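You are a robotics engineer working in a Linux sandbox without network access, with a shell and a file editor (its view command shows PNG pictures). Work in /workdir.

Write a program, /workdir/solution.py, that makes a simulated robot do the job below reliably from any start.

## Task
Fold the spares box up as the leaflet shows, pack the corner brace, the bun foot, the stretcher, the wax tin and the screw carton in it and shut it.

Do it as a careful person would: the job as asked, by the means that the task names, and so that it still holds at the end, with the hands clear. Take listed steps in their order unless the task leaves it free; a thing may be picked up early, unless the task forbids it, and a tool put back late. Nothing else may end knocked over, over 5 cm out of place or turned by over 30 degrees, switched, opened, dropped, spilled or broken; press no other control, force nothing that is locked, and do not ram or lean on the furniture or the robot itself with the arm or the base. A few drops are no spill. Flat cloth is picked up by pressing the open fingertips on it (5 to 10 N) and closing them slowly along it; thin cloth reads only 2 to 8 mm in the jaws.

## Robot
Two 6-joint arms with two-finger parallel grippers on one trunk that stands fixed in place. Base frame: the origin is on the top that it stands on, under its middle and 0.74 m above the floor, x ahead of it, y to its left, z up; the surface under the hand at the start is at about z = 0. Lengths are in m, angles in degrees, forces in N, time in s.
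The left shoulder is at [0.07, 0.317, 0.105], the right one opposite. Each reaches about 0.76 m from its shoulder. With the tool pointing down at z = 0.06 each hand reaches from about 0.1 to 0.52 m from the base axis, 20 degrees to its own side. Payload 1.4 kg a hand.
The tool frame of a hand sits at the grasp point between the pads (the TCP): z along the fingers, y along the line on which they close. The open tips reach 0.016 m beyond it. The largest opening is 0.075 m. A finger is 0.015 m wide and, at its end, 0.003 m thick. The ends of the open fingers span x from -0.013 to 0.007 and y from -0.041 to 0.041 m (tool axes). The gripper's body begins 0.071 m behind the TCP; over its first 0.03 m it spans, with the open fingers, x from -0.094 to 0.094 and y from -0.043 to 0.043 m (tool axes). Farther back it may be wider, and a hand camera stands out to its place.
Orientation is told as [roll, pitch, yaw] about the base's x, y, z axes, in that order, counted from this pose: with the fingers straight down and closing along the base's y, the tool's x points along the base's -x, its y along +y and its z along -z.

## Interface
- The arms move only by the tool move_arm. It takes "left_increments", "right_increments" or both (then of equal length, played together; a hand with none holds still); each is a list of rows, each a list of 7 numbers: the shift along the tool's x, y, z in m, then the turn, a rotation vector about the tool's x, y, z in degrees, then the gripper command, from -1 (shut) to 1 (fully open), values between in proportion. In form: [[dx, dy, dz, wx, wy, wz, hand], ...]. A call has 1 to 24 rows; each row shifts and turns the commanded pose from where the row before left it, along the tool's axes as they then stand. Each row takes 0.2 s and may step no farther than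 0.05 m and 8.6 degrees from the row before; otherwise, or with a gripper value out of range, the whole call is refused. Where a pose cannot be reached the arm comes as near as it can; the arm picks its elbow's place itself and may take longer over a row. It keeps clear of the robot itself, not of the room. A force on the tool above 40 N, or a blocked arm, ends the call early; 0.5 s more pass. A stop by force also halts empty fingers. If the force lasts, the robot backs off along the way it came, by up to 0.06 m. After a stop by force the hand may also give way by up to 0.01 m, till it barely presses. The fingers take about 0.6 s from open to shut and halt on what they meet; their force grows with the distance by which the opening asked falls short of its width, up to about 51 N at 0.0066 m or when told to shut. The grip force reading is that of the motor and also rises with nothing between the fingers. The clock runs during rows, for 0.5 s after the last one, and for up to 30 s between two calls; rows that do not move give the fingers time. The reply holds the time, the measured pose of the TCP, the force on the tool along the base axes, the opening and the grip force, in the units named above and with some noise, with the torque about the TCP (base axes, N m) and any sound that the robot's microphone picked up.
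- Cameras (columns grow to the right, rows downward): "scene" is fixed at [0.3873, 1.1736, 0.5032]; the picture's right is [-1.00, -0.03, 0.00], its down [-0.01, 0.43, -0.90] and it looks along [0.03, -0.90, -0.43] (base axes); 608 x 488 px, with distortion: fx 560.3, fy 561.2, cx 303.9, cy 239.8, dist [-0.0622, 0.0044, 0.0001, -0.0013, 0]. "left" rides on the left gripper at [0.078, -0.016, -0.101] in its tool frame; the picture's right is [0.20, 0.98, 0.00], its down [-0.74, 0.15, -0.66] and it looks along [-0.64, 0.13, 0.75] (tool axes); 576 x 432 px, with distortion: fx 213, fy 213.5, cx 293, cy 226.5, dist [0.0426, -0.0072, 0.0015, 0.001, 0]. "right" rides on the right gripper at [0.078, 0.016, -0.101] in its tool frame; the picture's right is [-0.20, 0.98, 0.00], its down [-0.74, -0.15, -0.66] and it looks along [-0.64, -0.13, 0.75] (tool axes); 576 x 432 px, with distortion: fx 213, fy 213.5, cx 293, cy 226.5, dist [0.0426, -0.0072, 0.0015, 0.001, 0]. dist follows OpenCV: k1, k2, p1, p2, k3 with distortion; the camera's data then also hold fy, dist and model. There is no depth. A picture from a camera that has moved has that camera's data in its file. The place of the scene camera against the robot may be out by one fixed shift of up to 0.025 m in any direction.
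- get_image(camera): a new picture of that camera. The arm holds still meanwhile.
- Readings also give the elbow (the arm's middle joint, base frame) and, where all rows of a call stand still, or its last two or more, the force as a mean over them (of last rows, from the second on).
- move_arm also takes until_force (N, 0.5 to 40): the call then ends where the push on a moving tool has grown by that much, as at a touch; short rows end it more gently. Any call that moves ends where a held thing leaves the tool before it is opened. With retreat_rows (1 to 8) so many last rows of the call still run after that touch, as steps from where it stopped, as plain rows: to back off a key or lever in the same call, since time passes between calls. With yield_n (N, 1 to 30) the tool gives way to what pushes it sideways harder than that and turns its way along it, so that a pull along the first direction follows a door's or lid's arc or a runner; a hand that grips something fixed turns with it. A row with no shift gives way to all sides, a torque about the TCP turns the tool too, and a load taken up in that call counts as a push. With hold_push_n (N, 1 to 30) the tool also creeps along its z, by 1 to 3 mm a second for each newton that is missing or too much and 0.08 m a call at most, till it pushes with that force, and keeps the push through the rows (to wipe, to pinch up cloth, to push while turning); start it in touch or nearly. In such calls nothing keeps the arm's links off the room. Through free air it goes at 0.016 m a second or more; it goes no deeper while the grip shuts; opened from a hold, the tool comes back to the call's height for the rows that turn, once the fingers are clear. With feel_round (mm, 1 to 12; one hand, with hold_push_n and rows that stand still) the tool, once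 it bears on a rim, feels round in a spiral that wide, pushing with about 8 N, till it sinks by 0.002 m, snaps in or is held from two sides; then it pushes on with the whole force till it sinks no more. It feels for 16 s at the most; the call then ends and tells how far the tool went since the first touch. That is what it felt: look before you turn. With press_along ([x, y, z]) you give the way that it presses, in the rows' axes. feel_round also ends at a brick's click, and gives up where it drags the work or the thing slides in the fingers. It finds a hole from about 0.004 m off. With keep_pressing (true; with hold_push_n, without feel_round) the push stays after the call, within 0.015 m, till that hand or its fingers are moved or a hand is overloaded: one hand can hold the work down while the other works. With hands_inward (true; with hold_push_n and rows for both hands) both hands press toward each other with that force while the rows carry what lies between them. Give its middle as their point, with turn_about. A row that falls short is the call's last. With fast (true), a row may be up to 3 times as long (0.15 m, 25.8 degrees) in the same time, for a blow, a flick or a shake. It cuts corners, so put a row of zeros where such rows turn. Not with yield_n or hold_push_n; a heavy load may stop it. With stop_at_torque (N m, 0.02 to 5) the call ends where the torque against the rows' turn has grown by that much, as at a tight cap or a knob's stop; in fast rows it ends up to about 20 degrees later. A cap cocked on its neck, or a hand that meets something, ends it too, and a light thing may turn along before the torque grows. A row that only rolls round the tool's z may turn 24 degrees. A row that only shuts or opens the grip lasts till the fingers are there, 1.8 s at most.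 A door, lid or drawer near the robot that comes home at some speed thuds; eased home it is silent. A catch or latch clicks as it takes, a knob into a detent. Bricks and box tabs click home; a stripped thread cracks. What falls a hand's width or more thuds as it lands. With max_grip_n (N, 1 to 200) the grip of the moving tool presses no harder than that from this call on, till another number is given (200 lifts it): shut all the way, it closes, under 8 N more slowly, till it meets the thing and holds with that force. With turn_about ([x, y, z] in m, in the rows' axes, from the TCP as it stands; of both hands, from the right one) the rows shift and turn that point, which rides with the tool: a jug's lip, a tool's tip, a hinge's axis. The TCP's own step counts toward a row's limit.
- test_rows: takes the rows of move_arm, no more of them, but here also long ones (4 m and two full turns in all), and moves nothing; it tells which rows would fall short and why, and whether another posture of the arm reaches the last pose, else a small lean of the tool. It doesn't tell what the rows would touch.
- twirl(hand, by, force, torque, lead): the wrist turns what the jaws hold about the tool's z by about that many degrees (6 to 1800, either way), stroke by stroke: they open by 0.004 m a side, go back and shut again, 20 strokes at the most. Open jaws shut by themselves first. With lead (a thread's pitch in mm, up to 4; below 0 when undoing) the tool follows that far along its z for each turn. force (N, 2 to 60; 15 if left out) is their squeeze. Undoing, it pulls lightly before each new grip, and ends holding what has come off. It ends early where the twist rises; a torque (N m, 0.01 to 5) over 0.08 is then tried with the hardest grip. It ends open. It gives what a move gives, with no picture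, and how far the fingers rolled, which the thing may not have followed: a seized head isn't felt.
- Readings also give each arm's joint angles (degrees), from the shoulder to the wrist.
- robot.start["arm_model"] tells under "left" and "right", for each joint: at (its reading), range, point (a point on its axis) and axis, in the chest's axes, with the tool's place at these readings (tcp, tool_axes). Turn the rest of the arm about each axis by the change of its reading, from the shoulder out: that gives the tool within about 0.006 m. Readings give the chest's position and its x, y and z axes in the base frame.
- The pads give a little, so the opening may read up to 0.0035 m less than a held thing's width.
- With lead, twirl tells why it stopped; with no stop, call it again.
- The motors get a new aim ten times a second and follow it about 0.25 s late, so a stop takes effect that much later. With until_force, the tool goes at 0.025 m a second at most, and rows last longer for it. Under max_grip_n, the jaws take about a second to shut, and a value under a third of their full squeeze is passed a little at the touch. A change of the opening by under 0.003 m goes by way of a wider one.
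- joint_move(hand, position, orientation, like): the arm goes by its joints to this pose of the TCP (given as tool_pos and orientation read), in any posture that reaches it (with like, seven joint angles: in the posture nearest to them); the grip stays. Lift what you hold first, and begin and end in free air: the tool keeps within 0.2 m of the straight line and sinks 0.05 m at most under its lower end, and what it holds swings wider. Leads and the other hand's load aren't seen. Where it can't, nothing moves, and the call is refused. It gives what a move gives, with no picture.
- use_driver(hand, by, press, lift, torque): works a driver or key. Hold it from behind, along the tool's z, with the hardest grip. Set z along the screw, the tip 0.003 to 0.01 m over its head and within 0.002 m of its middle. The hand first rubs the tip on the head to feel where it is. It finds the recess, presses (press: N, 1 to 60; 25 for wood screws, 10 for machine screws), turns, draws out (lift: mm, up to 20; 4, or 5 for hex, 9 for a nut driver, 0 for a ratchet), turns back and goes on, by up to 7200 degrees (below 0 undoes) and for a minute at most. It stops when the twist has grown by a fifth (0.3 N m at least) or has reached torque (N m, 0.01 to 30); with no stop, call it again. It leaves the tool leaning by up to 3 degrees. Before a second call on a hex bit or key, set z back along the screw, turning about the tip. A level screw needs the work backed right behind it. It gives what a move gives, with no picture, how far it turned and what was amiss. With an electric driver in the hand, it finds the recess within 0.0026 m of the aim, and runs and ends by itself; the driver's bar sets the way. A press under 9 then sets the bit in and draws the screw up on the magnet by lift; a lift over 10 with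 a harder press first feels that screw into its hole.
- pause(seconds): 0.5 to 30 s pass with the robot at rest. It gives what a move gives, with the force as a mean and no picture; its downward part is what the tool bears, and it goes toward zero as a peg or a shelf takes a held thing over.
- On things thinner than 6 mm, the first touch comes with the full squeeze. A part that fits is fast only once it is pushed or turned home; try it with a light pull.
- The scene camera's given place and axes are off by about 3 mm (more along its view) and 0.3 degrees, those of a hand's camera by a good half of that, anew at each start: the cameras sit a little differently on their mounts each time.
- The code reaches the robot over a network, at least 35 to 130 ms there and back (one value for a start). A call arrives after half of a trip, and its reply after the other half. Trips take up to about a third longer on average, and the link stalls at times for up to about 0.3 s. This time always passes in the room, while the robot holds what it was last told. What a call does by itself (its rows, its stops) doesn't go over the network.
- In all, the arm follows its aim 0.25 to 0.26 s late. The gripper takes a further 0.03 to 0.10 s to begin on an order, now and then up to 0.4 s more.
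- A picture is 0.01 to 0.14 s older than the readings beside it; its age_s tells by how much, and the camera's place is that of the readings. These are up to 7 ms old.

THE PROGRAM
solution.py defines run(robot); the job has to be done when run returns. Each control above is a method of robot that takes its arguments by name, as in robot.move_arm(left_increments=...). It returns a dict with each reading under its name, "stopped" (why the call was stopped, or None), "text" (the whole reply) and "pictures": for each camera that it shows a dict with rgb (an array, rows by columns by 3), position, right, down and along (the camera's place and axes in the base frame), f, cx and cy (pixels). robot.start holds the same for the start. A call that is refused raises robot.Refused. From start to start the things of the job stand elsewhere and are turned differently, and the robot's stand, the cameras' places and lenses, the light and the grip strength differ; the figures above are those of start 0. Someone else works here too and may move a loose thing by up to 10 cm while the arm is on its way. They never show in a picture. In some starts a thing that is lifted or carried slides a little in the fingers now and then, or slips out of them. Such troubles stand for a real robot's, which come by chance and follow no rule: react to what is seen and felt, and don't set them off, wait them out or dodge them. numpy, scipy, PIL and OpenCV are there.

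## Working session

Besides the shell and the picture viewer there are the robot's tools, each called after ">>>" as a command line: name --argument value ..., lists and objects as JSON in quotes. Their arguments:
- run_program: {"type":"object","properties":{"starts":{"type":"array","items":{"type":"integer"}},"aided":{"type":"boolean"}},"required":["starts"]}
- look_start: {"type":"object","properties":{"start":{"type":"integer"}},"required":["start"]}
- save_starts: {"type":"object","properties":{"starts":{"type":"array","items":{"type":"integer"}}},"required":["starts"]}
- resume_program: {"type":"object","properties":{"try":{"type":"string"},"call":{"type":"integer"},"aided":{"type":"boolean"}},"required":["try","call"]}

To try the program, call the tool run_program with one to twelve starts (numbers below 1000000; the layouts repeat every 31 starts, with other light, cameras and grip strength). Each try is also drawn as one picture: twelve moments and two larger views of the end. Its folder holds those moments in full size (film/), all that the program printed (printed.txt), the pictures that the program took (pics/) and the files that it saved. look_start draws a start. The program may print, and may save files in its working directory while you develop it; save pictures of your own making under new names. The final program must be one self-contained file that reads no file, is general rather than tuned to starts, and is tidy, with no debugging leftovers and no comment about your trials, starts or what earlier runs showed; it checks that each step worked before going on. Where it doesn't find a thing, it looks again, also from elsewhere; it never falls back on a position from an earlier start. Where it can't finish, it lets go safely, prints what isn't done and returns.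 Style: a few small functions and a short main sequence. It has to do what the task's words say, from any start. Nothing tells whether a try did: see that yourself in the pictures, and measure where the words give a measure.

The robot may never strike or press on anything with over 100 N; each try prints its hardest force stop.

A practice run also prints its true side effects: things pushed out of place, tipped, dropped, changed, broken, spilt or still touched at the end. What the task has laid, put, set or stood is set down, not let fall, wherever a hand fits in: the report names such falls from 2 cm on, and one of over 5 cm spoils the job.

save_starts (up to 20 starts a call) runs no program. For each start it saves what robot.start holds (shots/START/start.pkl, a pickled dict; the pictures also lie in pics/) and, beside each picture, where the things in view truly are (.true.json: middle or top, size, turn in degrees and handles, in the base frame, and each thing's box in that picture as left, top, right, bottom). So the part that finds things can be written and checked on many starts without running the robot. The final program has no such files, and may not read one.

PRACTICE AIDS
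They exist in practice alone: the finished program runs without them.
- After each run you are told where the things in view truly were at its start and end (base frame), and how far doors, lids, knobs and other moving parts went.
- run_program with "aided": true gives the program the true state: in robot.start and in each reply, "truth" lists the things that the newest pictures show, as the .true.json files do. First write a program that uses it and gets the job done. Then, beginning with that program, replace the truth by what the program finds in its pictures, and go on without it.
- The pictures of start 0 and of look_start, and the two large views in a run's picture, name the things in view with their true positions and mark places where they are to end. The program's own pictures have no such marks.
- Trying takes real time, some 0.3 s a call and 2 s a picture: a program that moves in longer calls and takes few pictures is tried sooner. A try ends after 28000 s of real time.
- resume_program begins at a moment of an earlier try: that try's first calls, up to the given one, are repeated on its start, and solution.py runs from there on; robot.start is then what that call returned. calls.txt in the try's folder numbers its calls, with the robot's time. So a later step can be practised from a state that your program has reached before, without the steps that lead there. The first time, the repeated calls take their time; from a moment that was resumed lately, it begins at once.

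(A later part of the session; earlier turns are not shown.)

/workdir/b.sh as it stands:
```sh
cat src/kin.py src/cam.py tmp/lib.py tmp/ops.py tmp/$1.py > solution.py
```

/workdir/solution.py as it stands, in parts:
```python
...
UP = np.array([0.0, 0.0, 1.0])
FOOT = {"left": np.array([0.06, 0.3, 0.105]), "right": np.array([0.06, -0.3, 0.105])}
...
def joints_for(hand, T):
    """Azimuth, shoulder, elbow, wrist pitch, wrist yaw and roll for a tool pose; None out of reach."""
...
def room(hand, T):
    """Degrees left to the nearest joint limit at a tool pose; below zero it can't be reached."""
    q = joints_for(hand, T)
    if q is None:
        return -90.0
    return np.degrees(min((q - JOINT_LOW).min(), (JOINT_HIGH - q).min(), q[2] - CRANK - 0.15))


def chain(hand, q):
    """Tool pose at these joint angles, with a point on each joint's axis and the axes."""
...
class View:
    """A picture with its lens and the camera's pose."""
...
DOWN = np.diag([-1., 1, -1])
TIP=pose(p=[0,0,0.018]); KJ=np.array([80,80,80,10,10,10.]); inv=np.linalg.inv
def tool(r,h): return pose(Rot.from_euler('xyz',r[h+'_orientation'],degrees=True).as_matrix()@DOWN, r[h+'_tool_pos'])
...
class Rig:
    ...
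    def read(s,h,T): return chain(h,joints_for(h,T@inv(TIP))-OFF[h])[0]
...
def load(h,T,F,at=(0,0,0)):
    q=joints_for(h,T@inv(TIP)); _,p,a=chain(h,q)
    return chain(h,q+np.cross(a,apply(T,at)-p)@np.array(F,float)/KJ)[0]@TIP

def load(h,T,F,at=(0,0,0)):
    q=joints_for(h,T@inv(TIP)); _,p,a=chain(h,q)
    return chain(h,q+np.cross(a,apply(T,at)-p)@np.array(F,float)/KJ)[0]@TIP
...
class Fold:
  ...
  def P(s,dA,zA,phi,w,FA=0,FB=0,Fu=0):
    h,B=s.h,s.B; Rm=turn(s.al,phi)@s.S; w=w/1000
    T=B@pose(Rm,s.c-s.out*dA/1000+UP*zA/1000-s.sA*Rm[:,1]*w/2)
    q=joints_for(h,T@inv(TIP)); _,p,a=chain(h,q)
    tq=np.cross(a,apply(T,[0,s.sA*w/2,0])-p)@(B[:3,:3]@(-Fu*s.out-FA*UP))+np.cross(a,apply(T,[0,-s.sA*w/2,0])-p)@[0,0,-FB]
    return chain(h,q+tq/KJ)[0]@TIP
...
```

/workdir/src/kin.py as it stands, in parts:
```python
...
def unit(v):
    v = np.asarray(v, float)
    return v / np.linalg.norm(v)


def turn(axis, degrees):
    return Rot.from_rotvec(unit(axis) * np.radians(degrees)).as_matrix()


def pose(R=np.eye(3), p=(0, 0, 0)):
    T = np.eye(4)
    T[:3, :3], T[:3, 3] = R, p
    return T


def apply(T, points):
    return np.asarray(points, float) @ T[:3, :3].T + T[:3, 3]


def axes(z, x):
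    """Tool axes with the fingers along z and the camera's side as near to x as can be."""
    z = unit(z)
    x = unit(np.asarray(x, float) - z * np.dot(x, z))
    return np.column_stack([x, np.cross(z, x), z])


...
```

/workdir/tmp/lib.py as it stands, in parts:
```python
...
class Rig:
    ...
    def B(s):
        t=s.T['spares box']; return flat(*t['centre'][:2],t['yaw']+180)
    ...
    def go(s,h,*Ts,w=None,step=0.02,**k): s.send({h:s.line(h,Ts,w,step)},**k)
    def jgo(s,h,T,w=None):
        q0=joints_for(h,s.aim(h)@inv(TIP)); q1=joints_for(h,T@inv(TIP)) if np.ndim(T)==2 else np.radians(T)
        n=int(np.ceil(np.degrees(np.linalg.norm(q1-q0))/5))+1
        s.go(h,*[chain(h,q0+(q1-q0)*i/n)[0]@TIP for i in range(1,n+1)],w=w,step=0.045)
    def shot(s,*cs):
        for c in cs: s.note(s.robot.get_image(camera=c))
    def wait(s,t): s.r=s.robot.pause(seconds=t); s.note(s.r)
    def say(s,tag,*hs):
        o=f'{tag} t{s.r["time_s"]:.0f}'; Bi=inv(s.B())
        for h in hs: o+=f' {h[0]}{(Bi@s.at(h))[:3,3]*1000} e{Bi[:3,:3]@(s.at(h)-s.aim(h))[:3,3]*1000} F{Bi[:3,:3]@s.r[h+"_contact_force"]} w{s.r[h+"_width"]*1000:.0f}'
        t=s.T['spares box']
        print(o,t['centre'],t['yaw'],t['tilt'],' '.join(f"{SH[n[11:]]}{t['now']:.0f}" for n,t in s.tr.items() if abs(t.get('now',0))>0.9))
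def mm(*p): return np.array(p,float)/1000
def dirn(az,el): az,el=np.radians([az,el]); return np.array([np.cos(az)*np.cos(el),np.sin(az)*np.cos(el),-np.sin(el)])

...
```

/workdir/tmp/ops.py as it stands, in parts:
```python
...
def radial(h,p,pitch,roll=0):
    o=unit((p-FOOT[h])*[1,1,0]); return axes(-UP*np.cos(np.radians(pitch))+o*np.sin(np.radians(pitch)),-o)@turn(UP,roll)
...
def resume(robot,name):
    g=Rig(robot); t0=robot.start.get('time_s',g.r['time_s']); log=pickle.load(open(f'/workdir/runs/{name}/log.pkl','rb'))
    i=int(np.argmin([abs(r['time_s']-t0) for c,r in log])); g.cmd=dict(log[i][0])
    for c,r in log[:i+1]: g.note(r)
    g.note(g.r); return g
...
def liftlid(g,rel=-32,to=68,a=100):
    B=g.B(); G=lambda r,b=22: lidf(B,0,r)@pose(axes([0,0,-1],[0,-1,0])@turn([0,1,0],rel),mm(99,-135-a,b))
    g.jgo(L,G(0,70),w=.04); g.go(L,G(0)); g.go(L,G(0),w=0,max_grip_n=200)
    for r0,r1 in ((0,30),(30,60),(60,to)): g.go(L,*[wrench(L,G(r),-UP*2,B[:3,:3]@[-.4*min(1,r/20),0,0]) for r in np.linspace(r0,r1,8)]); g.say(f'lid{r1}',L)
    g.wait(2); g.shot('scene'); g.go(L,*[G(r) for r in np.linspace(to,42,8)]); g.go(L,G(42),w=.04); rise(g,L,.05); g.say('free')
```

View /workdir/runs/040_start0/film.png

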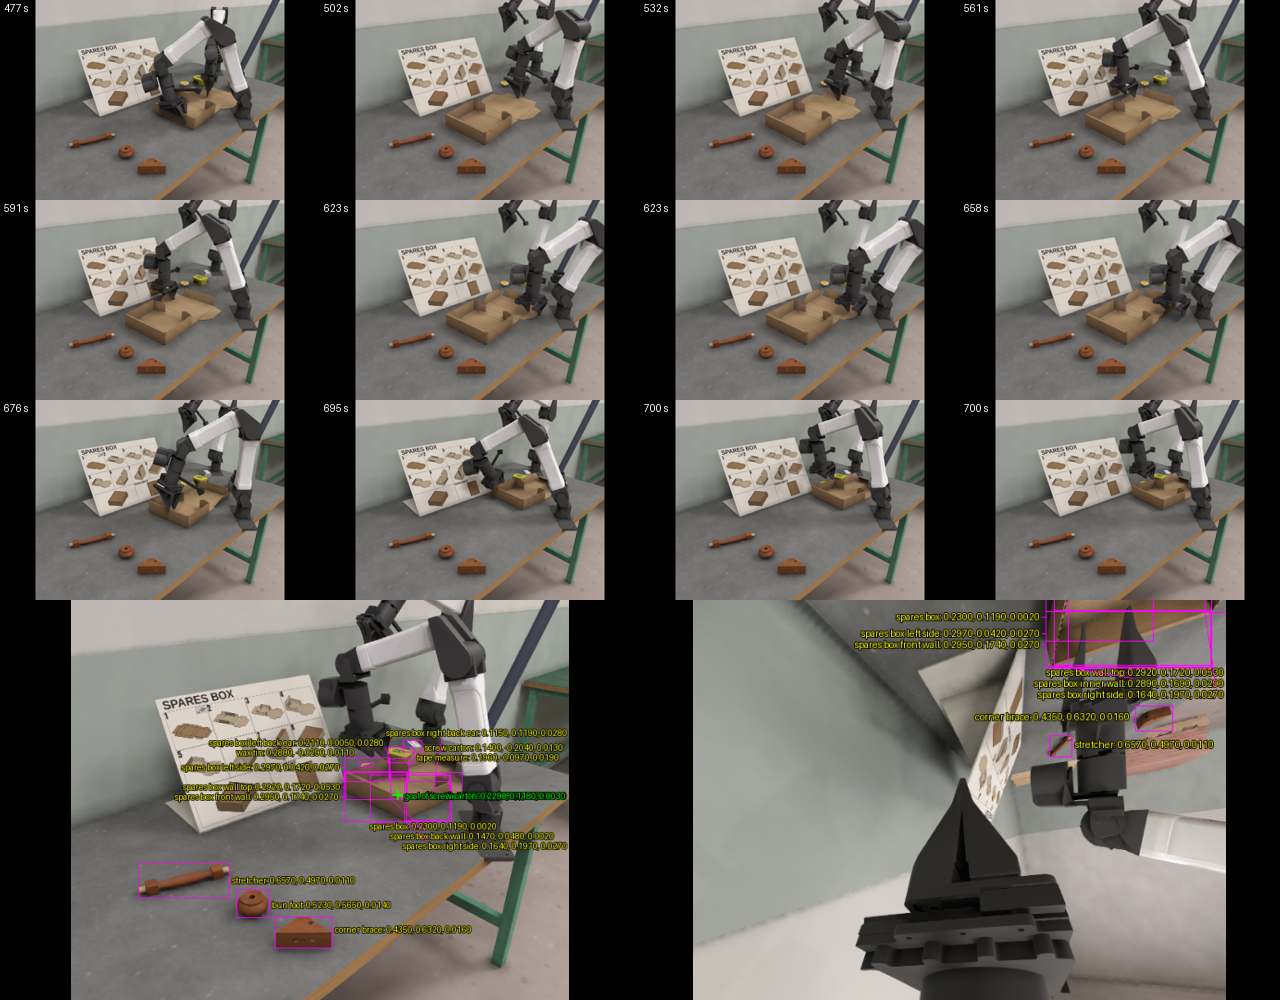

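```bash
cd /workdir && sed -n '305,335p' runs/040_start0/calls.txt | tr '\n' ';'; cat > tmp/exp7.py <<'E'
def run(robot):
    g=resume(robot,'040_start0'); g.say('a',L); B=g.B()
    p=apply(B,mm(0,70,110)); g.go(L,pose(radial(L,p,30),p)); g.say('b',L); p=apply(B,mm(50,-150,130)); g.jgo(L,pose(radial(L,p,20),p))
    liftlid(g); g.shot('scene','left')
E
sh b.sh exp7
```

```text
305 650.0 s move_arm;306 655.4 s move_arm;307 658.0 s move_arm;308 659.0 s move_arm;309 660.3 s move_arm;310 665.7 s move_arm;311 667.2 s move_arm;312 668.5 s move_arm;313 669.6 s move_arm;314 673.4 s move_arm;315 674.4 s move_arm;316 675.5 s move_arm;317 675.6 s get_image;318 681.0 s move_arm;319 684.1 s move_arm;320 685.3 s move_arm;321 686.3 s move_arm;322 688.4 s move_arm;323 690.6 s move_arm;324 692.9 s move_arm;325 695.4 s pause;326 695.4 s get_image;327 697.6 s move_arm;328 698.6 s move_arm;329 699.5 s move_arm;330 699.6 s get_image;331 699.6 s get_image;
```

>>> resume_program --try "040_start0" --call 316 --aided true

```text
start 0: the program ran to its end; ended at 703 s after 16 calls; force stops 0; side effects: none; picture: runs/041_start0/film.png
truly, at the start (base frame, m): spares box middle [0.322, 0.347, 0.002], turned 147.0 degrees; corner brace middle [0.435, 0.632, 0.016], turned -178.0 degrees; spares box inside top [0.321, 0.346, 0.003], turned 147.0 degrees; bun foot middle [0.523, 0.565, 0.014], turned -6.0 degrees; stretcher middle [0.657, 0.497, 0.011], turned -155.0 degrees; wax tin middle [0.284, -0.018, 0.011], turned -149.0 degrees; screw carton middle [0.14, -0.204, 0.013], turned -78.0 degrees; spares box right front ear middle [0.275, 0.509, 0.002], turned to -0.0 degrees (shut 90.0, open 0.0); spares box right side middle [0.215, 0.417, 0.002], turned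 to 0.0 degrees (shut 90.0, open 0.0); spares box right back ear middle [0.156, 0.325, 0.002], turned to 0.0 degrees (shut 90.0, open 0.0); tape measure middle [0.198, -0.071, 0.019], turned -49.0 degrees; spares box front wall middle [0.382, 0.439, 0.002], turned to -0.0 degrees (shut 90.0, open 0.0); spares box wall top middle [0.397, 0.463, 0.002], turned to -0.0 degrees (shut 90.0, open 0.0); spares box inner wall middle [0.413, 0.487, 0.002], turned to -0.0 degrees (shut 90.0, open 0.0); spares box back wall middle [0.262, 0.255, 0.002], turned to -0.0 degrees (shut 90.0, open 0.0); spares box right lid wing middle [0.105, 0.229, 0.002], turned to 0.0 degrees (shut 90.0, open 0.0)
truly, at the end (base frame, m): spares box middle [0.333, 0.271, 0.002], turned 141.0 degrees; corner brace middle [0.435, 0.632, 0.016], turned -178.0 degrees; spares box inside top [0.332, 0.27, 0.003], turned 141.0 degrees; bun foot middle [0.523, 0.565, 0.014], turned -6.0 degrees; stretcher middle [0.657, 0.497, 0.011], turned -155.0 degrees; wax tin middle [0.288, -0.029, 0.011], turned -141.0 degrees; screw carton middle [0.14, -0.204, 0.013], turned -78.0 degrees; spares box left lid wing middle [0.279, 0.035, 0.019], turned to 60.5 degrees (shut 90.0, open 0.0); spares box lid middle [0.198, 0.105, 0.002], turned to 0.0 degrees (shut 90.0, open 0.0); spares box left back ear middle [0.335, 0.156, 0.028], turned to 74.4 degrees (shut 90.0, open 0.0); spares box back wall middle [0.264, 0.186, 0.002], turned to -0.0 degrees (shut 90.0, open 0.0); spares box lid flap middle [0.145, 0.039, 0.022], turned to 73.3 degrees (shut 90.0, open 0.0); tape measure middle [0.198, -0.071, 0.019], turned -49.0 degrees; spares box right back ear middle [0.219, 0.249, 0.028], turned to 74.0 degrees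 (shut 90.0, open 0.0); spares box right lid wing middle [0.116, 0.167, 0.02], turned to 70.1 degrees (shut 90.0, open 0.0); spares box left side middle [0.412, 0.207, 0.027], turned to 88.9 degrees (shut 90.0, open 0.0)
truly, parts that move: spares box right front ear turns from 90 (shut) to 0 (open) degrees: -0 at the start, -0 to -0 on the way, -0 at the end; spares box right side turns from 90 (shut) to 0 (open) degrees: 0 at the start, 0 to 88.9 on the way, 88.9 at the end; spares box right back ear turns from 90 (shut) to 0 (open) degrees: 0 at the start, 0 to 74.1 on the way, 74 at the end; spares box front wall turns from 90 (shut) to 0 (open) degrees: -0 at the start, -0 to 90.2 on the way, 89.5 at the end; spares box wall top turns from 90 (shut) to 0 (open) degrees: -0 at the start, -0 to 82.9 on the way, 80.8 at the end; spares box inner wall turns from 90 (shut) to 0 (open) degrees: -0 at the start, -0 to 98.3 on the way, 98.3 at the end; spares box back wall turns from 90 (shut) to 0 (open) degrees: -0 at the start, -0.1 to -0 on the way, -0 at the end; spares box right lid wing turns from 90 (shut) to 0 (open) degrees: 0 at the start, 0 to 70.3 on the way, 70.1 at the end
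a t676 l[-8.1 80.4 45.8] e[-10.3  -1.1 -19.2] F[0.5 1.7 0.1] w40 [0.333, 0.271, 0.002] 140.0 0 WT81 IW98 FW90 RS89 LS89 RBE74 LBE74
b t678 l[-6.8 67.5 90.8] e[ -6.8  -2.5 -19.2] F[0.6 0.5 0.7] w40 [0.333, 0.271, 0.002] 140.0 0 WT81 IW98 FW90 RS89 LS89 RBE74 LBE74
lid30 t692 l[  84.  -219.6   39.6] e[ -9.3  -0.7 -27.2] F[ 0.7 -0.1  0.7] w0 [0.333, 0.271, 0.002] 141.0 0 LW60 FL73 LBE74 RW70 RBE74 LS89 RS89
lid60 t694 l[  87.2 -172.1   68.7] e[ -7.6  -0.5 -27.6] F[0.7 0.8 1.2] w0 [0.333, 0.271, 0.002] 141.0 0 LW60 LBE74 FL73 LS89 RBE74 RW70 RS89
lid68 t696 l[  87.6 -157.1   71.4] e[ -8.   -0.2 -28.1] F[-0.7 -0.1  0.3] w0 [0.333, 0.271, 0.002] 141.0 0 LBE74 LW60 LS89 RBE74 FL73 RW70 RS89
free t702 [0.333, 0.271, 0.002] 141.0 0 LW60 LBE74 FL73 RBE74 RW70 LS89
```

```bash
cd /workdir && ls runs/*/log.pkl | wc -l; cat > tmp/sag.py <<'E'
exec(open('solution.py').read())
import glob
np.set_printoptions(precision=2)
for f in ['runs/041_start0/log.pkl','runs/040_start0/log.pkl']:
    log=pickle.load(open(f,'rb')); prev=None
    for c,r in log:
        h='left'; qc=joints_for(h,c[h]); qr=joints_for(h,tool(r,h))
        print(np.degrees(qr).round(0),np.degrees(qr-qc),np.sign(qc-prev).astype(int) if prev is not None else '',r[h+'_contact_force'],((tool(r,h)-c[h])[:3,3]*1000).round(0)); prev=qc
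E
python3 tmp/sag.py; ls runs/004_start0 runs/005_start5 runs/006_start0; sed -n '/^def run/,$p' runs/005_start5/solution.py
```

```text
42
[  3.  -9. 118.  44.   4.  -2.] [-1.21  0.77  3.07 -1.76  2.9   0.31]  [0.8, 0.0, 0.7] [ -6.   2. -19.]
[-40.  -7. 111.  61.   2.  -3.] [-0.65  1.64  3.67 -1.98  0.71 -0.68] [-1  1 -1  1 -1  1] [1.1, -0.5, 0.1] [ -5.   2. -24.]
[ -60.   21.   93.   80.   25. -102.] [ 3.45 -2.28  6.3  -5.47 -5.33 16.82] [-1  1 -1  1  1 -1] [-0.5, 1.9, 0.1] [-10.  19. -17.]
[ -64.   25.   90.   83.   28. -118.] [ 0.23  1.82  3.56 -2.59 -1.7   1.32] [0 0 0 0 0 0] [1.4, -1.1, 1.5] [ -7.   6. -26.]
[ -64.   26.   97.   74.   29. -118.] [-0.07  1.03  2.35 -1.27 -1.41  1.15] [ 0  1  1 -1  0  0] [-1.9, 0.2, 5.2] [ -9.   7. -16.]
[ -64.   26.   97.   72.   30. -118.] [ 0.13  0.93  2.4  -3.57 -0.37  1.2 ] [ 0 -1  1 -1 -1 -1] [0.6, -1.0, 2.7] [ -1.   0. -16.]
[-44.  16. 101.  68.   1. -95.] [-0.12  3.    2.68 -1.89 -0.22  0.67] [ 1 -1  1 -1 -1  1] [0.5, -0.5, 0.7] [ -7.   5. -27.]
[-22.  23.  96.  76. -25. -71.] [-0.27  2.91  2.71 -2.06  1.24  0.14] [ 1  1 -1  1 -1  1] [1.0, 0.2, 1.2] [ -5.   4. -28.]
[-17.  28.  93.  80. -30. -64.] [-0.27  2.65  2.84 -2.31  1.91 -0.63] [ 1  1 -1  1 -1  1] [-0.6, 0.4, 0.3] [ -6.   4. -28.]
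[-34.  16. 100.  70.  -9. -85.] [ 0.26  3.15  2.71 -1.57  0.    1.12] [-1 -1  1 -1  1 -1] [0.0, 0.7, -0.5] [ -6.   6. -28.]
[-34.  16. 100.  70.  -9. -85.] [ 0.17  2.99  2.74 -1.67  0.08  0.99] [ 1  1 -1  1 -1  0] [0.3, -0.3, -0.2] [ -6.   5. -27.]
[-34.  17.  94.  79.  -9. -85.] [ 0.18  2.33  3.57 -2.2   0.2   0.36] [ 1  1 -1  1  1  1] [-1.2, 0.0, 0.4] [ -5.   5. -27.]
[  8. -19. 145.  59.   3. -44.] [-0.59  0.52  2.43 -0.15 -0.76 -0.24]  [-1.6, -3.2, 3.9] [-13.  -6.  -9.]
[  7. -23. 134.  76.   5. -46.] [-0.81  0.65  2.91 -1.2   2.27 -1.49] [-1 -1 -1  1 -1 -1] [0.2, -0.1, -0.6] [ -9.   3. -13.]
[17. 25. 78. 74. -6. 39.] [ -2.59 -10.4   16.27  -2.3    5.99 -18.04] [ 1  1 -1 -1 -1  1] [-2.4, -1.0, -0.4] [-59. -29.   0.]
[19. 35. 67. 73. -8. 57.] [-0.74 -0.62  4.88 -2.86  3.61 -0.54] [0 0 0 0 0 0] [-2.9, -1.4, -0.2] [ -8.   2. -17.]
[20. 36. 78. 61. -9. 57.] [-0.17  0.34  3.03 -2.15  3.37 -0.1 ] [ 1  1  1 -1  1 -1] [-2.1, -1.8, 0.5] [ -9.   6. -15.]
[20. 36. 78. 61. -9. 57.] [-0.09  0.27  3.39 -2.59  3.23  0.16] [ 0  0  1 -1 -1  0] [0.0, -0.5, 0.1] [ -8.   7. -16.]
[  6.  13. 112.  48.  -7.  44.] [ 0.26  1.47  2.4  -2.    2.63  0.67] [-1 -1  1 -1  1 -1] [0.2, 0.9, 1.9] [ -8.   9. -17.]
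[  6.  13. 112.  48.  -7.  44.] [ 0.09  1.56  2.48 -1.9   2.65  0.52] [-1  1 -1  1  0  1] [-0.1, 0.3, 0.9] [ -8.   8. -18.]
[ -1.   2. 117.  43.   6.  37.] [-0.35  1.82  2.42 -1.43  2.35  0.41] [-1 -1  1 -1  1 -1] [0.4, 0.6, -0.2] [ -8.   5. -19.]
[-42.  17. 100.  69.  22. -65.] [ 21.84  -5.96  13.84 -16.14  -8.46  54.  ] [-1  1 -1  1  1 -1] [-0.2, 0.2, 0.5] [ 44.  98. -30.]
[ -63.   25.   90.   83.   29. -117.] [ 0.51  1.52  4.13 -2.4  -1.15  1.96] [0 0 0 0 0 0] [0.1, 2.0, -0.2] [ -7.  11. -26.]
[ -64.   25.   97.   78.   29. -117.] [ 0.29 -0.13  2.24  3.13 -1.17  1.73] [ 0  1  1 -1  0  0] [-2.7, 1.0, 11.6] [-14.  23.  -5.]
[ -64.   26.   98.   75.   29. -118.] [ 0.11  0.72  3.31 -0.76 -1.1   1.36] [ 0 -1  1 -1 -1 -1] [0.0, 1.5, 4.0] [-10.  14. -16.]
[-44.  16. 102.  68.   1. -95.] [ 0.22  3.04  2.93 -1.97 -0.26  0.5 ] [ 1 -1  1 -1 -1  1] [0.7, -1.7, -0.7] [ -6.   6. -28.]
[-22.  23.  96.  76. -25. -71.] [-0.03  2.93  2.58 -2.02  1.34  0.21] [ 1  1 -1  1 -1  1] [-2.7, 0.4, 0.0] [ -4.   5. -27.]
[-17.  28.  93.  81. -30. -64.] [-0.15  2.8   2.34 -1.73  1.84 -0.15] [ 1  1 -1  1 -1  1] [0.7, 0.2, -0.1] [ -5.   5. -26.]
[-34.  16. 100.  70.  -9. -85.] [ 0.35  3.06  2.84 -1.98 -0.07  0.67] [-1 -1  1 -1  1 -1] [1.6, -0.6, 0.7] [ -4.   5. -28.]
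[-34.  16. 100.  70.  -9. -85.] [ 0.42  2.94  2.82 -1.93  0.03  0.71] [ 1  1 -1  1 -1  0] [1.3, -0.5, 0.8] [ -4.   6. -27.]
[-34.  17.  94.  79.  -8. -85.] [-0.04  2.59  3.08 -1.65  0.44  0.55] [ 1  1 -1  1  1  1] [-1.2, 1.7, -1.4] [ -5.   5. -26.]
runs/004_start0:
calls.txt
film
film.png
log.pkl
pics
printed.txt
solution.py

runs/005_start5:
calls.txt
film
film.png
log.pkl
pics
printed.txt
solution.py

runs/006_start0:
calls.txt
film
film.png
log.pkl
pics
printed.txt
solution.py
def run(robot):
    s=robot.start
    cmd={h:tool(s,h) for h in FOOT}; home=dict(cmd)
    X={h:np.linalg.inv(cmd[h])@View(s['pictures'][h]).T for h in FOOT}
    tr={t['name']:t for t in s['truth']}
    a=np.radians(tr['spares box']['yaw'])
    B=pose(np.column_stack([[-np.cos(a),-np.sin(a),0],[np.sin(a),-np.cos(a),0],UP]),tr['spares box']['centre'][:2]+[0])
    Bi=np.linalg.inv(B)
    log=[]
    HP=np.array([[0,0,.016],[.1,0,-.12],[-.044,0,-.166],[-.09,.05,-.08],[-.09,-.05,-.08],[-.12,0,-.166]])
    def free(h,q):
        T,pts,_=chain(h,q)
        P=apply(Bi,np.vstack([apply(T,HP),pts[3]]))
        Pw=apply(B,P)
        return ((P[:,2]>0.07)&((Pw[:,0]*.66-Pw[:,1]*.75<0.12+0.3*P[:,2])|(P[:,2]>0.33)|(Pw[:,1]<-0.2)|(Pw[:,0]<0.25))&(np.hypot(Pw[:,0],Pw[:,1])>0.12)&(np.hypot(Pw[:,0]-.06,abs(Pw[:,1])-.3)>0.14)).all()
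    def go(h,q1,g=-1):
        q0=joints_for(h,cmd[h]); n=1
        while True:
            Ts=[cmd[h]]+[chain(h,q0+(q1-q0)*i/n)[0] for i in range(1,n+1)]
            D=[np.linalg.inv(a)@b for a,b in zip(Ts,Ts[1:])]
            rr=np.array([[*d[:3,3],*Rot.from_matrix(d[:3,:3]).as_rotvec(degrees=True),g] for d in D])
            if np.linalg.norm(rr[:,:3],axis=1).max()<0.04 and np.linalg.norm(rr[:,3:6],axis=1).max()<8: break
            n+=1
        for i in range(0,len(rr),24): r=robot.move_arm(**{h+'_increments':rr[i:i+24].tolist()})
        cmd[h]=Ts[-1]
        if r['stopped'] or 'reach' in r['text']: print(r['stopped'],[l for l in r['text'].split('\n') if 'reach' in l]); cmd[h]=tool(r,h)
    rng=np.random.default_rng(int(s['pictures']['scene']['position'][0]*1000)%1000)
    t0=time.time()
    for h,N in [('left',26),('right',20)]:
        for k in range(N):
            for it in range(20000):
                tgt=apply(B,[rng.uniform(-.05,.05),rng.uniform(-.2,.1),0])
                p=apply(B,[rng.uniform(-.15,.12),rng.uniform(-.35,.3),rng.uniform(.09,.35)])
                T=pose(Rot.random(random_state=rng).as_matrix(),p)
                if T[2,2]>-0.1 or room(h,T)<8: continue
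                C=T@X[h]
                if unit(tgt-C[:3,3])@unit(C[:3,2]-0.3*C[:3,1])<0.93: continue
                q=joints_for(h,T); q0=joints_for(h,cmd[h])
                if all(free(h,q0+(q-q0)*t) for t in np.linspace(0.15,1,10)): break
            else: continue
            go(h,q); robot.pause(seconds=0.5)
            r=robot.get_image(camera=h); r['cmd']=dict(cmd); r['hand']=h; log.append(r)
        if h=='left':
            go(h,np.radians([70,-10,90,70,0,0])); r=robot.get_image(camera='scene'); r['hand']='scene'; log.append(r)
    print(time.time()-t0,[k for k in log[0]])
    pickle.dump((s,B,log),open('log.pkl','wb'))
```

```bash
cd /workdir && cat > tmp/sag.py <<'E'
exec(open('solution.py').read())
import glob
np.set_printoptions(precision=2)
for f in sorted(glob.glob('runs/00[456]*/log.pkl')):
  s,B,log=pickle.load(open(f,'rb'))
  for h in FOOT:
    E=[];P=[];S=[];G=[];prev=None
    for r in log:
        if r['hand']!=h: continue
        X=inv(tool(s,h))@View(s['pictures'][h]).T; T=View(r['pictures'][h]).T@inv(X)
        qc=joints_for(h,r['cmd'][h]); qr=joints_for(h,T)
        if prev is not None:
            E.append(np.degrees(qr-qc)); P.append((T-r['cmd'][h])[:3,3]*1000); S.append(np.sign(qc-prev))
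            _,p,a=chain(h,qr); G.append(np.cross(a,apply(T,[-.03,0,-.11])-p)@-UP)
        prev=qc
    if len(E)>5:
        E,S,G=map(np.array,(E,S,G))
        print(f,h,'mean',np.median(E,0),'sd',E.std(0),'pos',np.median(P,0),np.std(P,0))
        for j in range(6):
            A=np.column_stack([S[:,j],G[:,j]]); c=np.linalg.lstsq(A,E[:,j],rcond=None)[0]; print('   ',j,c,np.round((E[:,j]-A@c).std(),2),end='')
        print()
E
python3 tmp/sag.py
```

```text
runs/004_start0/log.pkl left mean [-0.01  0.01 -0.05  0.09  0.09 -0.03] sd [0.26 0.22 0.29 0.27 0.3  0.24] pos [-0.1  -0.25 -0.27] [0.69 0.73 0.98]
    0 [-0.18  0.  ] 0.18    1 [-0.15  0.23] 0.17    2 [-0.21 -0.07] 0.2    3 [-0.19  1.19] 0.19    4 [-0.11  7.49] 0.18    5 [ -0.11 -18.71] 0.21
runs/005_start0/log.pkl left mean [-0.07 -0.01  0.1  -0.01  0.14 -0.11] sd [0.17 0.27 0.25 0.21 0.23 0.2 ] pos [-0.13 -0.23 -0.23] [0.77 0.69 0.75]
    0 [-0.12  0.  ] 0.11    1 [-0.14 -0.05] 0.24    2 [-0.05  0.3 ] 0.24    3 [-0.02 -2.4 ] 0.19    4 [-0.15  2.18] 0.14    5 [-0.09 -5.49] 0.17
runs/005_start12/log.pkl left mean [ 0.14 -0.17  0.27 -0.05 -0.04  0.02] sd [0.23 0.29 0.3  0.21 0.24 0.37] pos [-0.65 -0.13 -0.42] [0.98 0.94 0.75]
    0 [-0.11  0.  ] 0.2    1 [-0.06 -0.55] 0.28    2 [-0.16  0.74] 0.26    3 [-0.09 -0.7 ] 0.2    4 [-0.19  0.67] 0.14    5 [-0.11 -7.09] 0.35
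runs/005_start24/log.pkl left mean [ 0.08  0.24 -0.27  0.02 -0.18  0.05] sd [0.3  0.41 0.49 0.59 0.29 0.37] pos [ 0.9   0.29 -0.3 ] [0.99 0.96 1.82]
    0 [-0.12  0.  ] 0.27    1 [-0.21  0.78] 0.36    2 [-0.17 -1.  ] 0.47    3 [-0.2  -5.55] 0.54    4 [-0.22  0.72] 0.19    5 [-0.05 26.96] 0.35
runs/005_start5/log.pkl left mean [-0.01  0.29 -0.06  0.02 -0.05 -0.17] sd [0.32 0.35 0.42 0.33 0.28 0.31] pos [ 0.52 -0.36 -0.58] [1.26 1.05 1.27]
    0 [-0.18  0.  ] 0.27    1 [-0.23  0.8 ] 0.3    2 [-0.31 -0.51] 0.29    3 [-0.25 -3.05] 0.25    4 [-0.18  3.02] 0.14    5 [-0.12 -5.02] 0.29
runs/006_start0/log.pkl right mean [-0.19 -0.33  0.29 -0.06  0.05 -0.21] sd [0.13 0.39 0.58 0.41 0.24 0.17] pos [ 0.93 -0.52  0.82] [0.77 1.03 1.74]
    0 [-0.09  0.  ] 0.1    1 [-0.31 -0.28] 0.24    2 [-0.19  0.55] 0.54    3 [-0.21 -0.77] 0.36    4 [-0.14  3.09] 0.14    5 [-0.11 -0.58] 0.13
runs/006_start12/log.pkl right mean [ 0.25  0.09 -0.24  0.3  -0.19  0.2 ] sd [0.25 0.34 0.55 0.39 0.34 0.29] pos [-1.31  0.66  0.63] [0.98 0.85 1.71]
    0 [-0.11  0.  ] 0.23    1 [-0.16  0.22] 0.3    2 [-0.01 -0.8 ] 0.54    3 [-0.13  4.23] 0.33    4 [-0.28 -7.52] 0.25    5 [-0.25  0.29] 0.15
```

```bash
cd /workdir && cat > tmp/exp7.py <<'E'
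def run(robot):
    g=resume(robot,'040_start0'); g.cmd[L]=tool(g.r,L); g.say('a',L); B=g.B()
    p=apply(B,mm(0,70,100)); g.go(L,pose(radial(L,p,30),p)); g.say('b',L); p=apply(B,mm(50,-150,120)); g.jgo(L,pose(radial(L,p,20),p))
    liftlid(g); g.shot('scene','left')
E
sh b.sh exp7
```

```text
(no output)
```

>>> resume_program --try "040_start0" --call 316 --aided true

```text
start 0: the program ran to its end; ended at 703 s after 16 calls; force stops 0; side effects: none; picture: runs/042_start0/film.png
truly, at the start (base frame, m): spares box middle [0.322, 0.347, 0.002], turned 147.0 degrees; corner brace middle [0.435, 0.632, 0.016], turned -178.0 degrees; spares box inside top [0.321, 0.346, 0.003], turned 147.0 degrees; bun foot middle [0.523, 0.565, 0.014], turned -6.0 degrees; stretcher middle [0.657, 0.497, 0.011], turned -155.0 degrees; wax tin middle [0.284, -0.018, 0.011], turned -149.0 degrees; screw carton middle [0.14, -0.204, 0.013], turned -78.0 degrees; spares box right front ear middle [0.275, 0.509, 0.002], turned to -0.0 degrees (shut 90.0, open 0.0); spares box right side middle [0.215, 0.417, 0.002], turned to 0.0 degrees (shut 90.0, open 0.0); spares box right back ear middle [0.156, 0.325, 0.002], turned to 0.0 degrees (shut 90.0, open 0.0); tape measure middle [0.198, -0.071, 0.019], turned -49.0 degrees; spares box front wall middle [0.382, 0.439, 0.002], turned to -0.0 degrees (shut 90.0, open 0.0); spares box wall top middle [0.397, 0.463, 0.002], turned to -0.0 degrees (shut 90.0, open 0.0); spares box inner wall middle [0.413, 0.487, 0.002], turned to -0.0 degrees (shut 90.0, open 0.0); spares box back wall middle [0.262, 0.255, 0.002], turned to -0.0 degrees (shut 90.0, open 0.0); spares box right lid wing middle [0.105,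 0.229, 0.002], turned to 0.0 degrees (shut 90.0, open 0.0)
truly, at the end (base frame, m): spares box middle [0.334, 0.272, 0.002], turned 140.0 degrees; corner brace middle [0.435, 0.632, 0.016], turned -178.0 degrees; spares box inside top [0.333, 0.27, 0.003], turned 140.0 degrees; bun foot middle [0.523, 0.565, 0.014], turned -6.0 degrees; stretcher middle [0.657, 0.497, 0.011], turned -155.0 degrees; wax tin middle [0.288, -0.029, 0.011], turned -141.0 degrees; spares box left lid wing middle [0.284, 0.056, 0.059], turned to 76.1 degrees (shut 90.0, open 0.0); spares box lid flap middle [0.161, 0.068, 0.101], turned to 73.3 degrees (shut 90.0, open 0.0); spares box lid middle [0.202, 0.116, 0.041], turned to 30.0 degrees (shut 90.0, open 0.0); spares box left back ear middle [0.334, 0.156, 0.028], turned to 74.4 degrees (shut 90.0, open 0.0); spares box back wall middle [0.263, 0.188, 0.002], turned to -0.0 degrees (shut 90.0, open 0.0); tape measure middle [0.198, -0.071, 0.019], turned -49.0 degrees; spares box right lid wing middle [0.127, 0.188, 0.059], turned to 70.1 degrees (shut 90.0, open 0.0); spares box left side middle [0.412, 0.206, 0.027], turned to 88.9 degrees (shut 90.0, open 0.0); spares box right back ear middle [0.22, 0.252, 0.028], turned to 74.0 degrees (shut 90.0, open 0.0); spares box right side middle [0.256, 0.338, 0.027], turned to 88.9 degrees (shut 90.0, open 0.0)
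truly, parts that move: spares box right front ear turns from 90 (shut) to 0 (open) degrees: -0 at the start, -0 to 89.6 on the way, 89.6 at the end; spares box right side turns from 90 (shut) to 0 (open) degrees: 0 at the start, 0 to 88.9 on the way, 88.9 at the end; spares box right back ear turns from 90 (shut) to 0 (open) degrees: 0 at the start, 0 to 74 on the way, 74 at the end; spares box front wall turns from 90 (shut) to 0 (open) degrees: -0 at the start, -0 to 89.5 on the way, 89.5 at the end; spares box wall top turns from 90 (shut) to 0 (open) degrees: -0 at the start, -0 to 80.8 on the way, 80.8 at the end; spares box inner wall turns from 90 (shut) to 0 (open) degrees: -0 at the start, -0 to 98.3 on the way, 98.3 at the end; spares box back wall turns from 90 (shut) to 0 (open) degrees: -0 at the start, -0 to 1.4 on the way, -0 at the end; spares box right lid wing turns from 90 (shut) to 0 (open) degrees: 0 at the start, 0 to 70.2 on the way, 70.1 at the end
a t676 l[-8.1 80.4 45.8] e[0. 0. 0.] F[0.5 1.7 0.1] w40 [0.333, 0.271, 0.002] 140.0 0 WT81 IW98 FW90 RFE90 RS89 LS89 RBE74 LBE74
b t678 l[-1.1 69.  97.7] e[-1.1 -1.  -2.3] F[-0.5 -0.9 -0.5] w40 [0.333, 0.271, 0.002] 140.0 0 WT81 IW98 FW90 RFE90 RS89 LS89 RBE74 LBE74
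lid30 t692 l[  99.7 -212.2   68.9] e[0.4 6.1 2.2] F[ 0.1 -1.4  3.8] w2 [0.336, 0.272, 0.002] 139.0 0 LW89 LID28 FL73 LBE74 BW1 RW70 RBE74 LS89
lid60 t694 l[ 100.1 -167.7   98.5] e[0.2 2.5 2.2] F[-1.4 -0.8  2.7] w2 [0.335, 0.272, 0.002] 139.0 0 LW89 LID60 FL73 LBE74 LS89 RW70 RBE74
lid68 t696 l[ 100.2 -153.8  102.3] e[-0.   1.8  2.7] F[-1.2 -0.9  2.8] w2 [0.335, 0.272, 0.002] 139.0 0 LW89 LID68 LBE74 FL73 LS89 RBE74 RW70
free t703 [0.334, 0.272, 0.002] 140.0 0 LW76 FL73 LID30 LBE74 RW70 LS89 RBE74 RS89 WT81
```

```bash
cd /workdir && cat >> tmp/ops.py <<'E'
def grasp(g,h,n,z,ax=None,pitch=0):
    t=g.T[n]; p=np.array([*t['centre'][:2],z/1000]); o=unit((p-FOOT[h])*[1,1,0])
    d=o if ax is None else dirn(t['yaw']+ax,0); d=d*np.sign(d@o)
    return pose(axes([0,0,-1],-d)@turn([0,1,0],-pitch),p)
def upby(T,dz): return pose(p=[0,0,dz])@T
def move(g,h,G,P,w,wo,hi=.085):
    g.jgo(h,upby(G,hi),w=.075); g.go(h,G,step=.012); g.go(h,G,w=0,max_grip_n=25); g.go(h,upby(G,hi)); g.wait(1); g.say('held',h)
    g.jgo(h,upby(P,hi)); g.go(h,P,P,P,step=.012); g.say('down',h); g.go(h,P,w=(w+wo)/1000); g.go(h,upby(P,hi)); g.shot(h)
def spot(g,u,v,z,az,pitch): return g.B()@pose(axes([0,0,-1],-dirn(az,0))@turn([0,1,0],-pitch),mm(u,v,z+3.5))
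E
cat > tmp/exp8.py <<'E'
def run(robot):
    g=resume(robot,'042_start0'); g.cmd={h:tool(g.r,h) for h in FOOT}; g.shot('scene','right')
    g.T['screw carton']=dict(centre=[.14,-.204],yaw=-78)
    G=grasp(g,L,'stretcher',5,0,40); p=np.array([.50,.42,.005]); move(g,L,G,pose(G[:3,:3],p),20,20); g.shot('scene')
    move(g,L,grasp(g,L,'stretcher',4,0,10),spot(g,0,50,4,0,10),20,8)
    move(g,L,grasp(g,L,'corner brace',10,0,15),spot(g,-40,10,10,0,15),36,8)
    move(g,L,grasp(g,L,'bun foot',8,None,20),spot(g,48,2,8,90,20),52,10)
    g.jgo(L,[50,-10,90,70,0,0])
    move(g,R,grasp(g,R,'wax tin',6,None,30),spot(g,-35,-44,6,100,30),52,10)
    g.jgo(R,[55,10,75,70,0,0])
    G=grasp(g,R,'screw carton',10,0,0); p=np.array([.29,-.04,.01]); move(g,R,G,pose(radial(R,p,0),p),40,20)
    move(g,R,grasp(g,R,'screw carton',10,0,30),spot(g,40,-52,10,100,30),40,10)
    g.jgo(R,[55,10,75,70,0,0]); g.shot('scene')
E
sh b.sh exp8; cat tmp/fake.py | head -40; python3 - <<'E'
import pickle,numpy as np
d=pickle.load(open('/workdir/tmp/layouts.pkl','rb')); print(type(d)); 
x=d[0] if isinstance(d,list) else list(d.values())[0]; print(x.keys()); print(x['stretcher'],x['corner brace'])
E
```

```text
exec(open('solution.py').read())
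import json,os,io,contextlib
class Fake:
    def __init__(s):
        s.start=pickle.load(open('runs/005_start0/log.pkl','rb'))[0]; s.T={h:tool(s.start,h) for h in FOOT}; s.r=dict(s.start); s.r['text']='time_s'; del s.r['pictures']
    def move_arm(s,**k):
        for h in FOOT:
            for r in k.get(h+'_increments',[]): s.T[h]=s.T[h]@pose(Rot.from_rotvec(r[3:6],degrees=True).as_matrix(),r[:3])
            s.r[h+'_width']=0.06; s.r[h+'_tool_pos']=s.T[h][:3,3]; s.r[h+'_orientation']=Rot.from_matrix(s.T[h][:3,:3]@DOWN).as_euler('xyz',degrees=True)
        return dict(s.r)
    def pause(s,**k): return s.r
    def get_image(s,camera): return {}
f=Fake(); os.chdir('tmp')
with contextlib.redirect_stdout(io.StringIO()): run(f)
print('dry run ok')
<class 'dict'>
dict_keys(['spares box', 'corner brace', 'spares box inside', 'bun foot', 'stretcher', 'wax tin', 'screw carton', 'spares box right front ear', 'spares box right side', 'spares box right back ear', 'tape measure', 'spares box front wall', 'spares box wall top', 'spares box inner wall', 'spares box back wall', 'spares box right lid wing', 'leaflet'])
{'name': 'stretcher', 'centre': [0.657, 0.497, 0.011], 'size': [0.16, 0.021, 0.021], 'yaw': -155.0, 'tilt': 0, 'foot_top_z': [0.0, 0.021], 'box': [222, 318, 247, 336]} {'name': 'corner brace', 'centre': [0.435, 0.632, 0.016], 'size': [0.084, 0.036, 0.031], 'yaw': -178.0, 'tilt': 0, 'foot_top_z': [0.0, 0.031], 'box': [303, 276, 329, 313]}
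```

```bash
cd /workdir && cat > tmp/fake.py <<'E'
exec(open('solution.py').read())
import json,os,io,contextlib,sys
class Fake:
    def __init__(s):
        log=pickle.load(open(f'runs/{sys.argv[1]}/log.pkl','rb')); s.start=log[int(sys.argv[2]) if len(sys.argv)>2 else -1][1]; s.T={h:tool(s.start,h) for h in FOOT}; s.r=dict(s.start); s.r['text']='time_s'; s.r['stopped']=None
    def move_arm(s,**k):
        for h in FOOT:
            for r in k.get(h+'_increments',[]): s.T[h]=s.T[h]@pose(Rot.from_rotvec(r[3:6],degrees=True).as_matrix(),r[:3])
            s.r[h+'_width']=0.06; s.r[h+'_tool_pos']=s.T[h][:3,3]; s.r[h+'_orientation']=Rot.from_matrix(s.T[h][:3,:3]@DOWN).as_euler('xyz',degrees=True)
        return dict(s.r)
    def pause(s,**k): return s.r
    def get_image(s,camera): return {}
f=Fake(); os.chdir('tmp')
with contextlib.redirect_stdout(io.StringIO()): run(f)
print('dry run ok')
E
python3 tmp/fake.py 042_start0 2>&1 | tail -8
```

```text
Traceback (most recent call last):
  File "/workdir/tmp/fake.py", line 14, in <module>
    with contextlib.redirect_stdout(io.StringIO()): run(f)
                                                    ~~~^^^
  File "<string>", line 333, in run
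  File "<string>", line 327, in move
  File "<string>", line 166, in jgo
TypeError: unsupported operand type(s) for -: 'NoneType' and 'float'
```

```bash
cd /workdir && sed -n 333p solution.py; cat > tmp/t1.py <<'E'
exec(open('solution.py').read())
for roll in (0,90):
  print('roll',roll)
  for pitch in (-20,-10,0,10,20,30,40,50,60,70,80):
    o=[]
    for z in (.005,.04,.085,.13,.18):
        ok=[r for r in np.arange(.1,.85,.005) if room(L,pose(radial(L,FOOT[L]+[r,0,0],pitch,roll),[.06+r,.3,z])@inv(TIP))>1]
        o.append(f'{ok[0]:.2f}-{ok[-1]:.3f}' if ok else '    -     ')
    print(pitch,*o)
E
python3 tmp/t1.py
```

```text
    G=grasp(g,L,'stretcher',5,0,40); p=np.array([.50,.42,.005]); move(g,L,G,pose(G[:3,:3],p),20,20); g.shot('scene')
roll 0
-20 0.10-0.340 0.10-0.305 0.10-0.225     -          -     
-10 0.10-0.405 0.10-0.375 0.10-0.320     -          -     
0 0.10-0.460 0.10-0.440 0.10-0.405 0.11-0.340     -     
10 0.10-0.505 0.10-0.495 0.10-0.470 0.10-0.430 0.17-0.345
20 0.10-0.555 0.10-0.540 0.10-0.520 0.10-0.495 0.12-0.450
30 0.10-0.600 0.10-0.590 0.10-0.570 0.10-0.545 0.10-0.510
40 0.12-0.650 0.10-0.640 0.10-0.620 0.10-0.600 0.10-0.565
50 0.17-0.690 0.15-0.685 0.12-0.670 0.12-0.650 0.12-0.620
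60 0.29-0.730 0.20-0.725 0.18-0.710 0.14-0.695 0.14-0.675
70 0.34-0.760 0.31-0.755 0.22-0.750 0.20-0.735 0.16-0.715
80 0.41-0.780 0.36-0.780 0.33-0.775 0.24-0.765 0.21-0.750
roll 90
-20 0.10-0.365 0.10-0.325 0.15-0.205     -          -     
-10 0.10-0.440 0.10-0.410 0.10-0.350     -          -     
0 0.10-0.505 0.10-0.485 0.10-0.445 0.15-0.380     -     
10 0.10-0.550 0.10-0.540 0.10-0.515 0.12-0.480 0.19-0.405
20 0.10-0.600 0.10-0.585 0.10-0.570 0.11-0.545 0.15-0.505
30 0.10-0.645 0.10-0.635 0.11-0.615 0.12-0.595 0.14-0.565
40 0.10-0.685 0.11-0.680 0.13-0.665 0.13-0.645 0.14-0.620
50 0.10-0.725 0.12-0.720 0.14-0.705 0.15-0.690 0.16-0.670
60 0.10-0.755 0.10-0.750 0.16-0.740 0.17-0.730 0.17-0.710
70 0.11-0.775 0.11-0.775 0.17-0.770 0.18-0.760 0.18-0.745
80 0.12-0.780 0.12-0.785 0.12-0.785 0.18-0.780 0.19-0.770
```

```bash
cd /workdir && sed -i "s/'stretcher',5,0,40/'stretcher',5,0,44/; s/p=np.array(\[.50,.42,.005\])/p=np.array([.48,.43,.005])/" tmp/exp8.py && sh b.sh exp8 && sed -i 's/^def run(robot):/def run(robot):/' solution.py && cat > tmp/t1.py <<'E'
src=open('solution.py').read().replace("move(g,L,G,pose(G[:3,:3],p),20,20);","move(g,L,G,pose(G[:3,:3],p),20,20); g.T['stretcher']['centre']=[.48,.43];").replace("40,20)\n","40,20); g.T['screw carton']=dict(centre=[.29,-.04],yaw=48)\n")
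exec(open('tmp/fake.py').read().replace("open('solution.py').read()","src"))
E
python3 tmp/t1.py 042_start0 2>&1 | tail -6
```

```text
    ~~~~^^^^^^^^^^^^^^^^^^^^^^^^^^^^^^^^^^^^^^^^^^^^^^^^^^^^^^^^^^^^^^^^^^^^^^^^
  File "<string>", line 14, in <module>
  File "<string>", line 335, in run
  File "<string>", line 327, in move
  File "<string>", line 166, in jgo
TypeError: unsupported operand type(s) for -: 'NoneType' and 'float'
```

```bash
cd /workdir && sed -i "s/'corner brace',10,0,15),spot(g,-40,10,10,0,15)/'corner brace',10,0,25),spot(g,-35,10,10,0,25)/; s/spot(g,48,2,8,90,20)/spot(g,52,2,8,90,25)/; s/8,None,20/8,None,25/" tmp/exp8.py && sh b.sh exp8 && python3 tmp/t1.py 042_start0 2>&1 | tail -6
```

```text
    ~~~~^^^^^^^^^^^^^^^^^^^^^^^^^^^^^^^^^^^^^^^^^^^^^^^^^^^^^^^^^^^^^^^^^^^^^^^^
  File "<string>", line 14, in <module>
  File "<string>", line 338, in run
  File "<string>", line 328, in move
  File "<string>", line 166, in jgo
TypeError: unsupported operand type(s) for -: 'NoneType' and 'float'
```

```bash
cd /workdir && cat > tmp/exp8.py <<'E'
def run(robot):
    g=resume(robot,'040_start0'); g.cmd={h:tool(g.r,h) for h in FOOT}; B=g.B(); p=apply(B,mm(0,70,100)); g.go(L,pose(radial(L,p,30),p)); g.shot('scene','right')
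    g.T['screw carton']=dict(centre=[.14,-.204],yaw=-78); g.T['wax tin']=dict(centre=[.288,-.029],yaw=-78)
    G=grasp(g,L,'stretcher',5,0,44); p=np.array([.50,.43,.005]); move(g,L,G,pose(G[:3,:3],p),20,20); g.shot('scene')
    move(g,L,grasp(g,L,'stretcher',4,0,12),spot(g,0,50,4,0,12),20,8)
    move(g,L,grasp(g,L,'corner brace',10,0,25),spot(g,-35,10,10,0,25),36,8)
    move(g,L,grasp(g,L,'bun foot',8,None,25),spot(g,52,5,8,90,25),52,10)
    move(g,L,grasp(g,L,'wax tin',6,None,5),spot(g,-35,-44,6,90,5),52,10)
    g.jgo(R,[45,0,85,70,0,0])
    G=grasp(g,R,'screw carton',10,0,0); p=np.array([.31,-.05,.01]); move(g,R,G,pose(radial(L,p,0),p),40,20); g.jgo(R,[25,-15,85,70,0,0]); g.shot('right')
    move(g,L,grasp(g,L,'screw carton',10,0,8),spot(g,45,-50,10,0,8),40,8)
    p=apply(g.B(),mm(50,-150,120)); g.jgo(L,pose(radial(L,p,20),p)); g.shot('scene')
    liftlid(g); g.shot('scene','left')
E
sh b.sh exp8; sed -i 's/\[.29,-.04\],yaw=48/[.31,-.05],yaw=-54/; s/\[.48,.43\]/[.5,.43]/' tmp/t1.py; python3 tmp/t1.py 040_start0 8 2>&1 | tail -6
```

```text
    ~~~~^^^^^^^^^^^^^^^^^^^^^^^^^^^^^^^^^^^^^^^^^^^^^^^^^^^^^^^^^^^^^^^^^^^^^^^^
  File "<string>", line 14, in <module>
  File "<string>", line 340, in run
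  File "<string>", line 327, in move
  File "<string>", line 166, in jgo
TypeError: unsupported operand type(s) for -: 'NoneType' and 'float'
```

```bash
cd /workdir && sed -n 340p solution.py;  sed -i "s/p=np.array(\[.31,-.05,.01\])/p=np.array([.30,-.04,.01])/; s/'screw carton',10,0,8),spot(g,45,-50,10,0,8)/'screw carton',10,0,12),spot(g,45,-50,10,0,12)/" tmp/exp8.py; sh b.sh exp8;  cat > tmp/t1.py <<'E'
src=open('solution.py').read().replace("move(g,L,G,pose(G[:3,:3],p),20,20);","move(g,L,G,pose(G[:3,:3],p),20,20); g.T['stretcher']['centre']=[.5,.43];").replace("40,20);","40,20); g.T['screw carton']=dict(centre=[.3,-.04],yaw=-54);")
exec(open('tmp/fake.py').read().replace("open('solution.py').read()","src"))
E
python3 tmp/t1.py 040_start0 8 2>&1 | tail -6
```

```text
    move(g,L,grasp(g,L,'screw carton',10,0,8),spot(g,45,-50,10,0,8),40,8)
    ~~~~^^^^^^^^^^^^^^^^^^^^^^^^^^^^^^^^^^^^^^^^^^^^^^^^^^^^^^^^^^^^^^^^^^^^^^^^
  File "<string>", line 14, in <module>
  File "<string>", line 340, in run
  File "<string>", line 327, in move
  File "<string>", line 166, in jgo
TypeError: unsupported operand type(s) for -: 'NoneType' and 'float'
```

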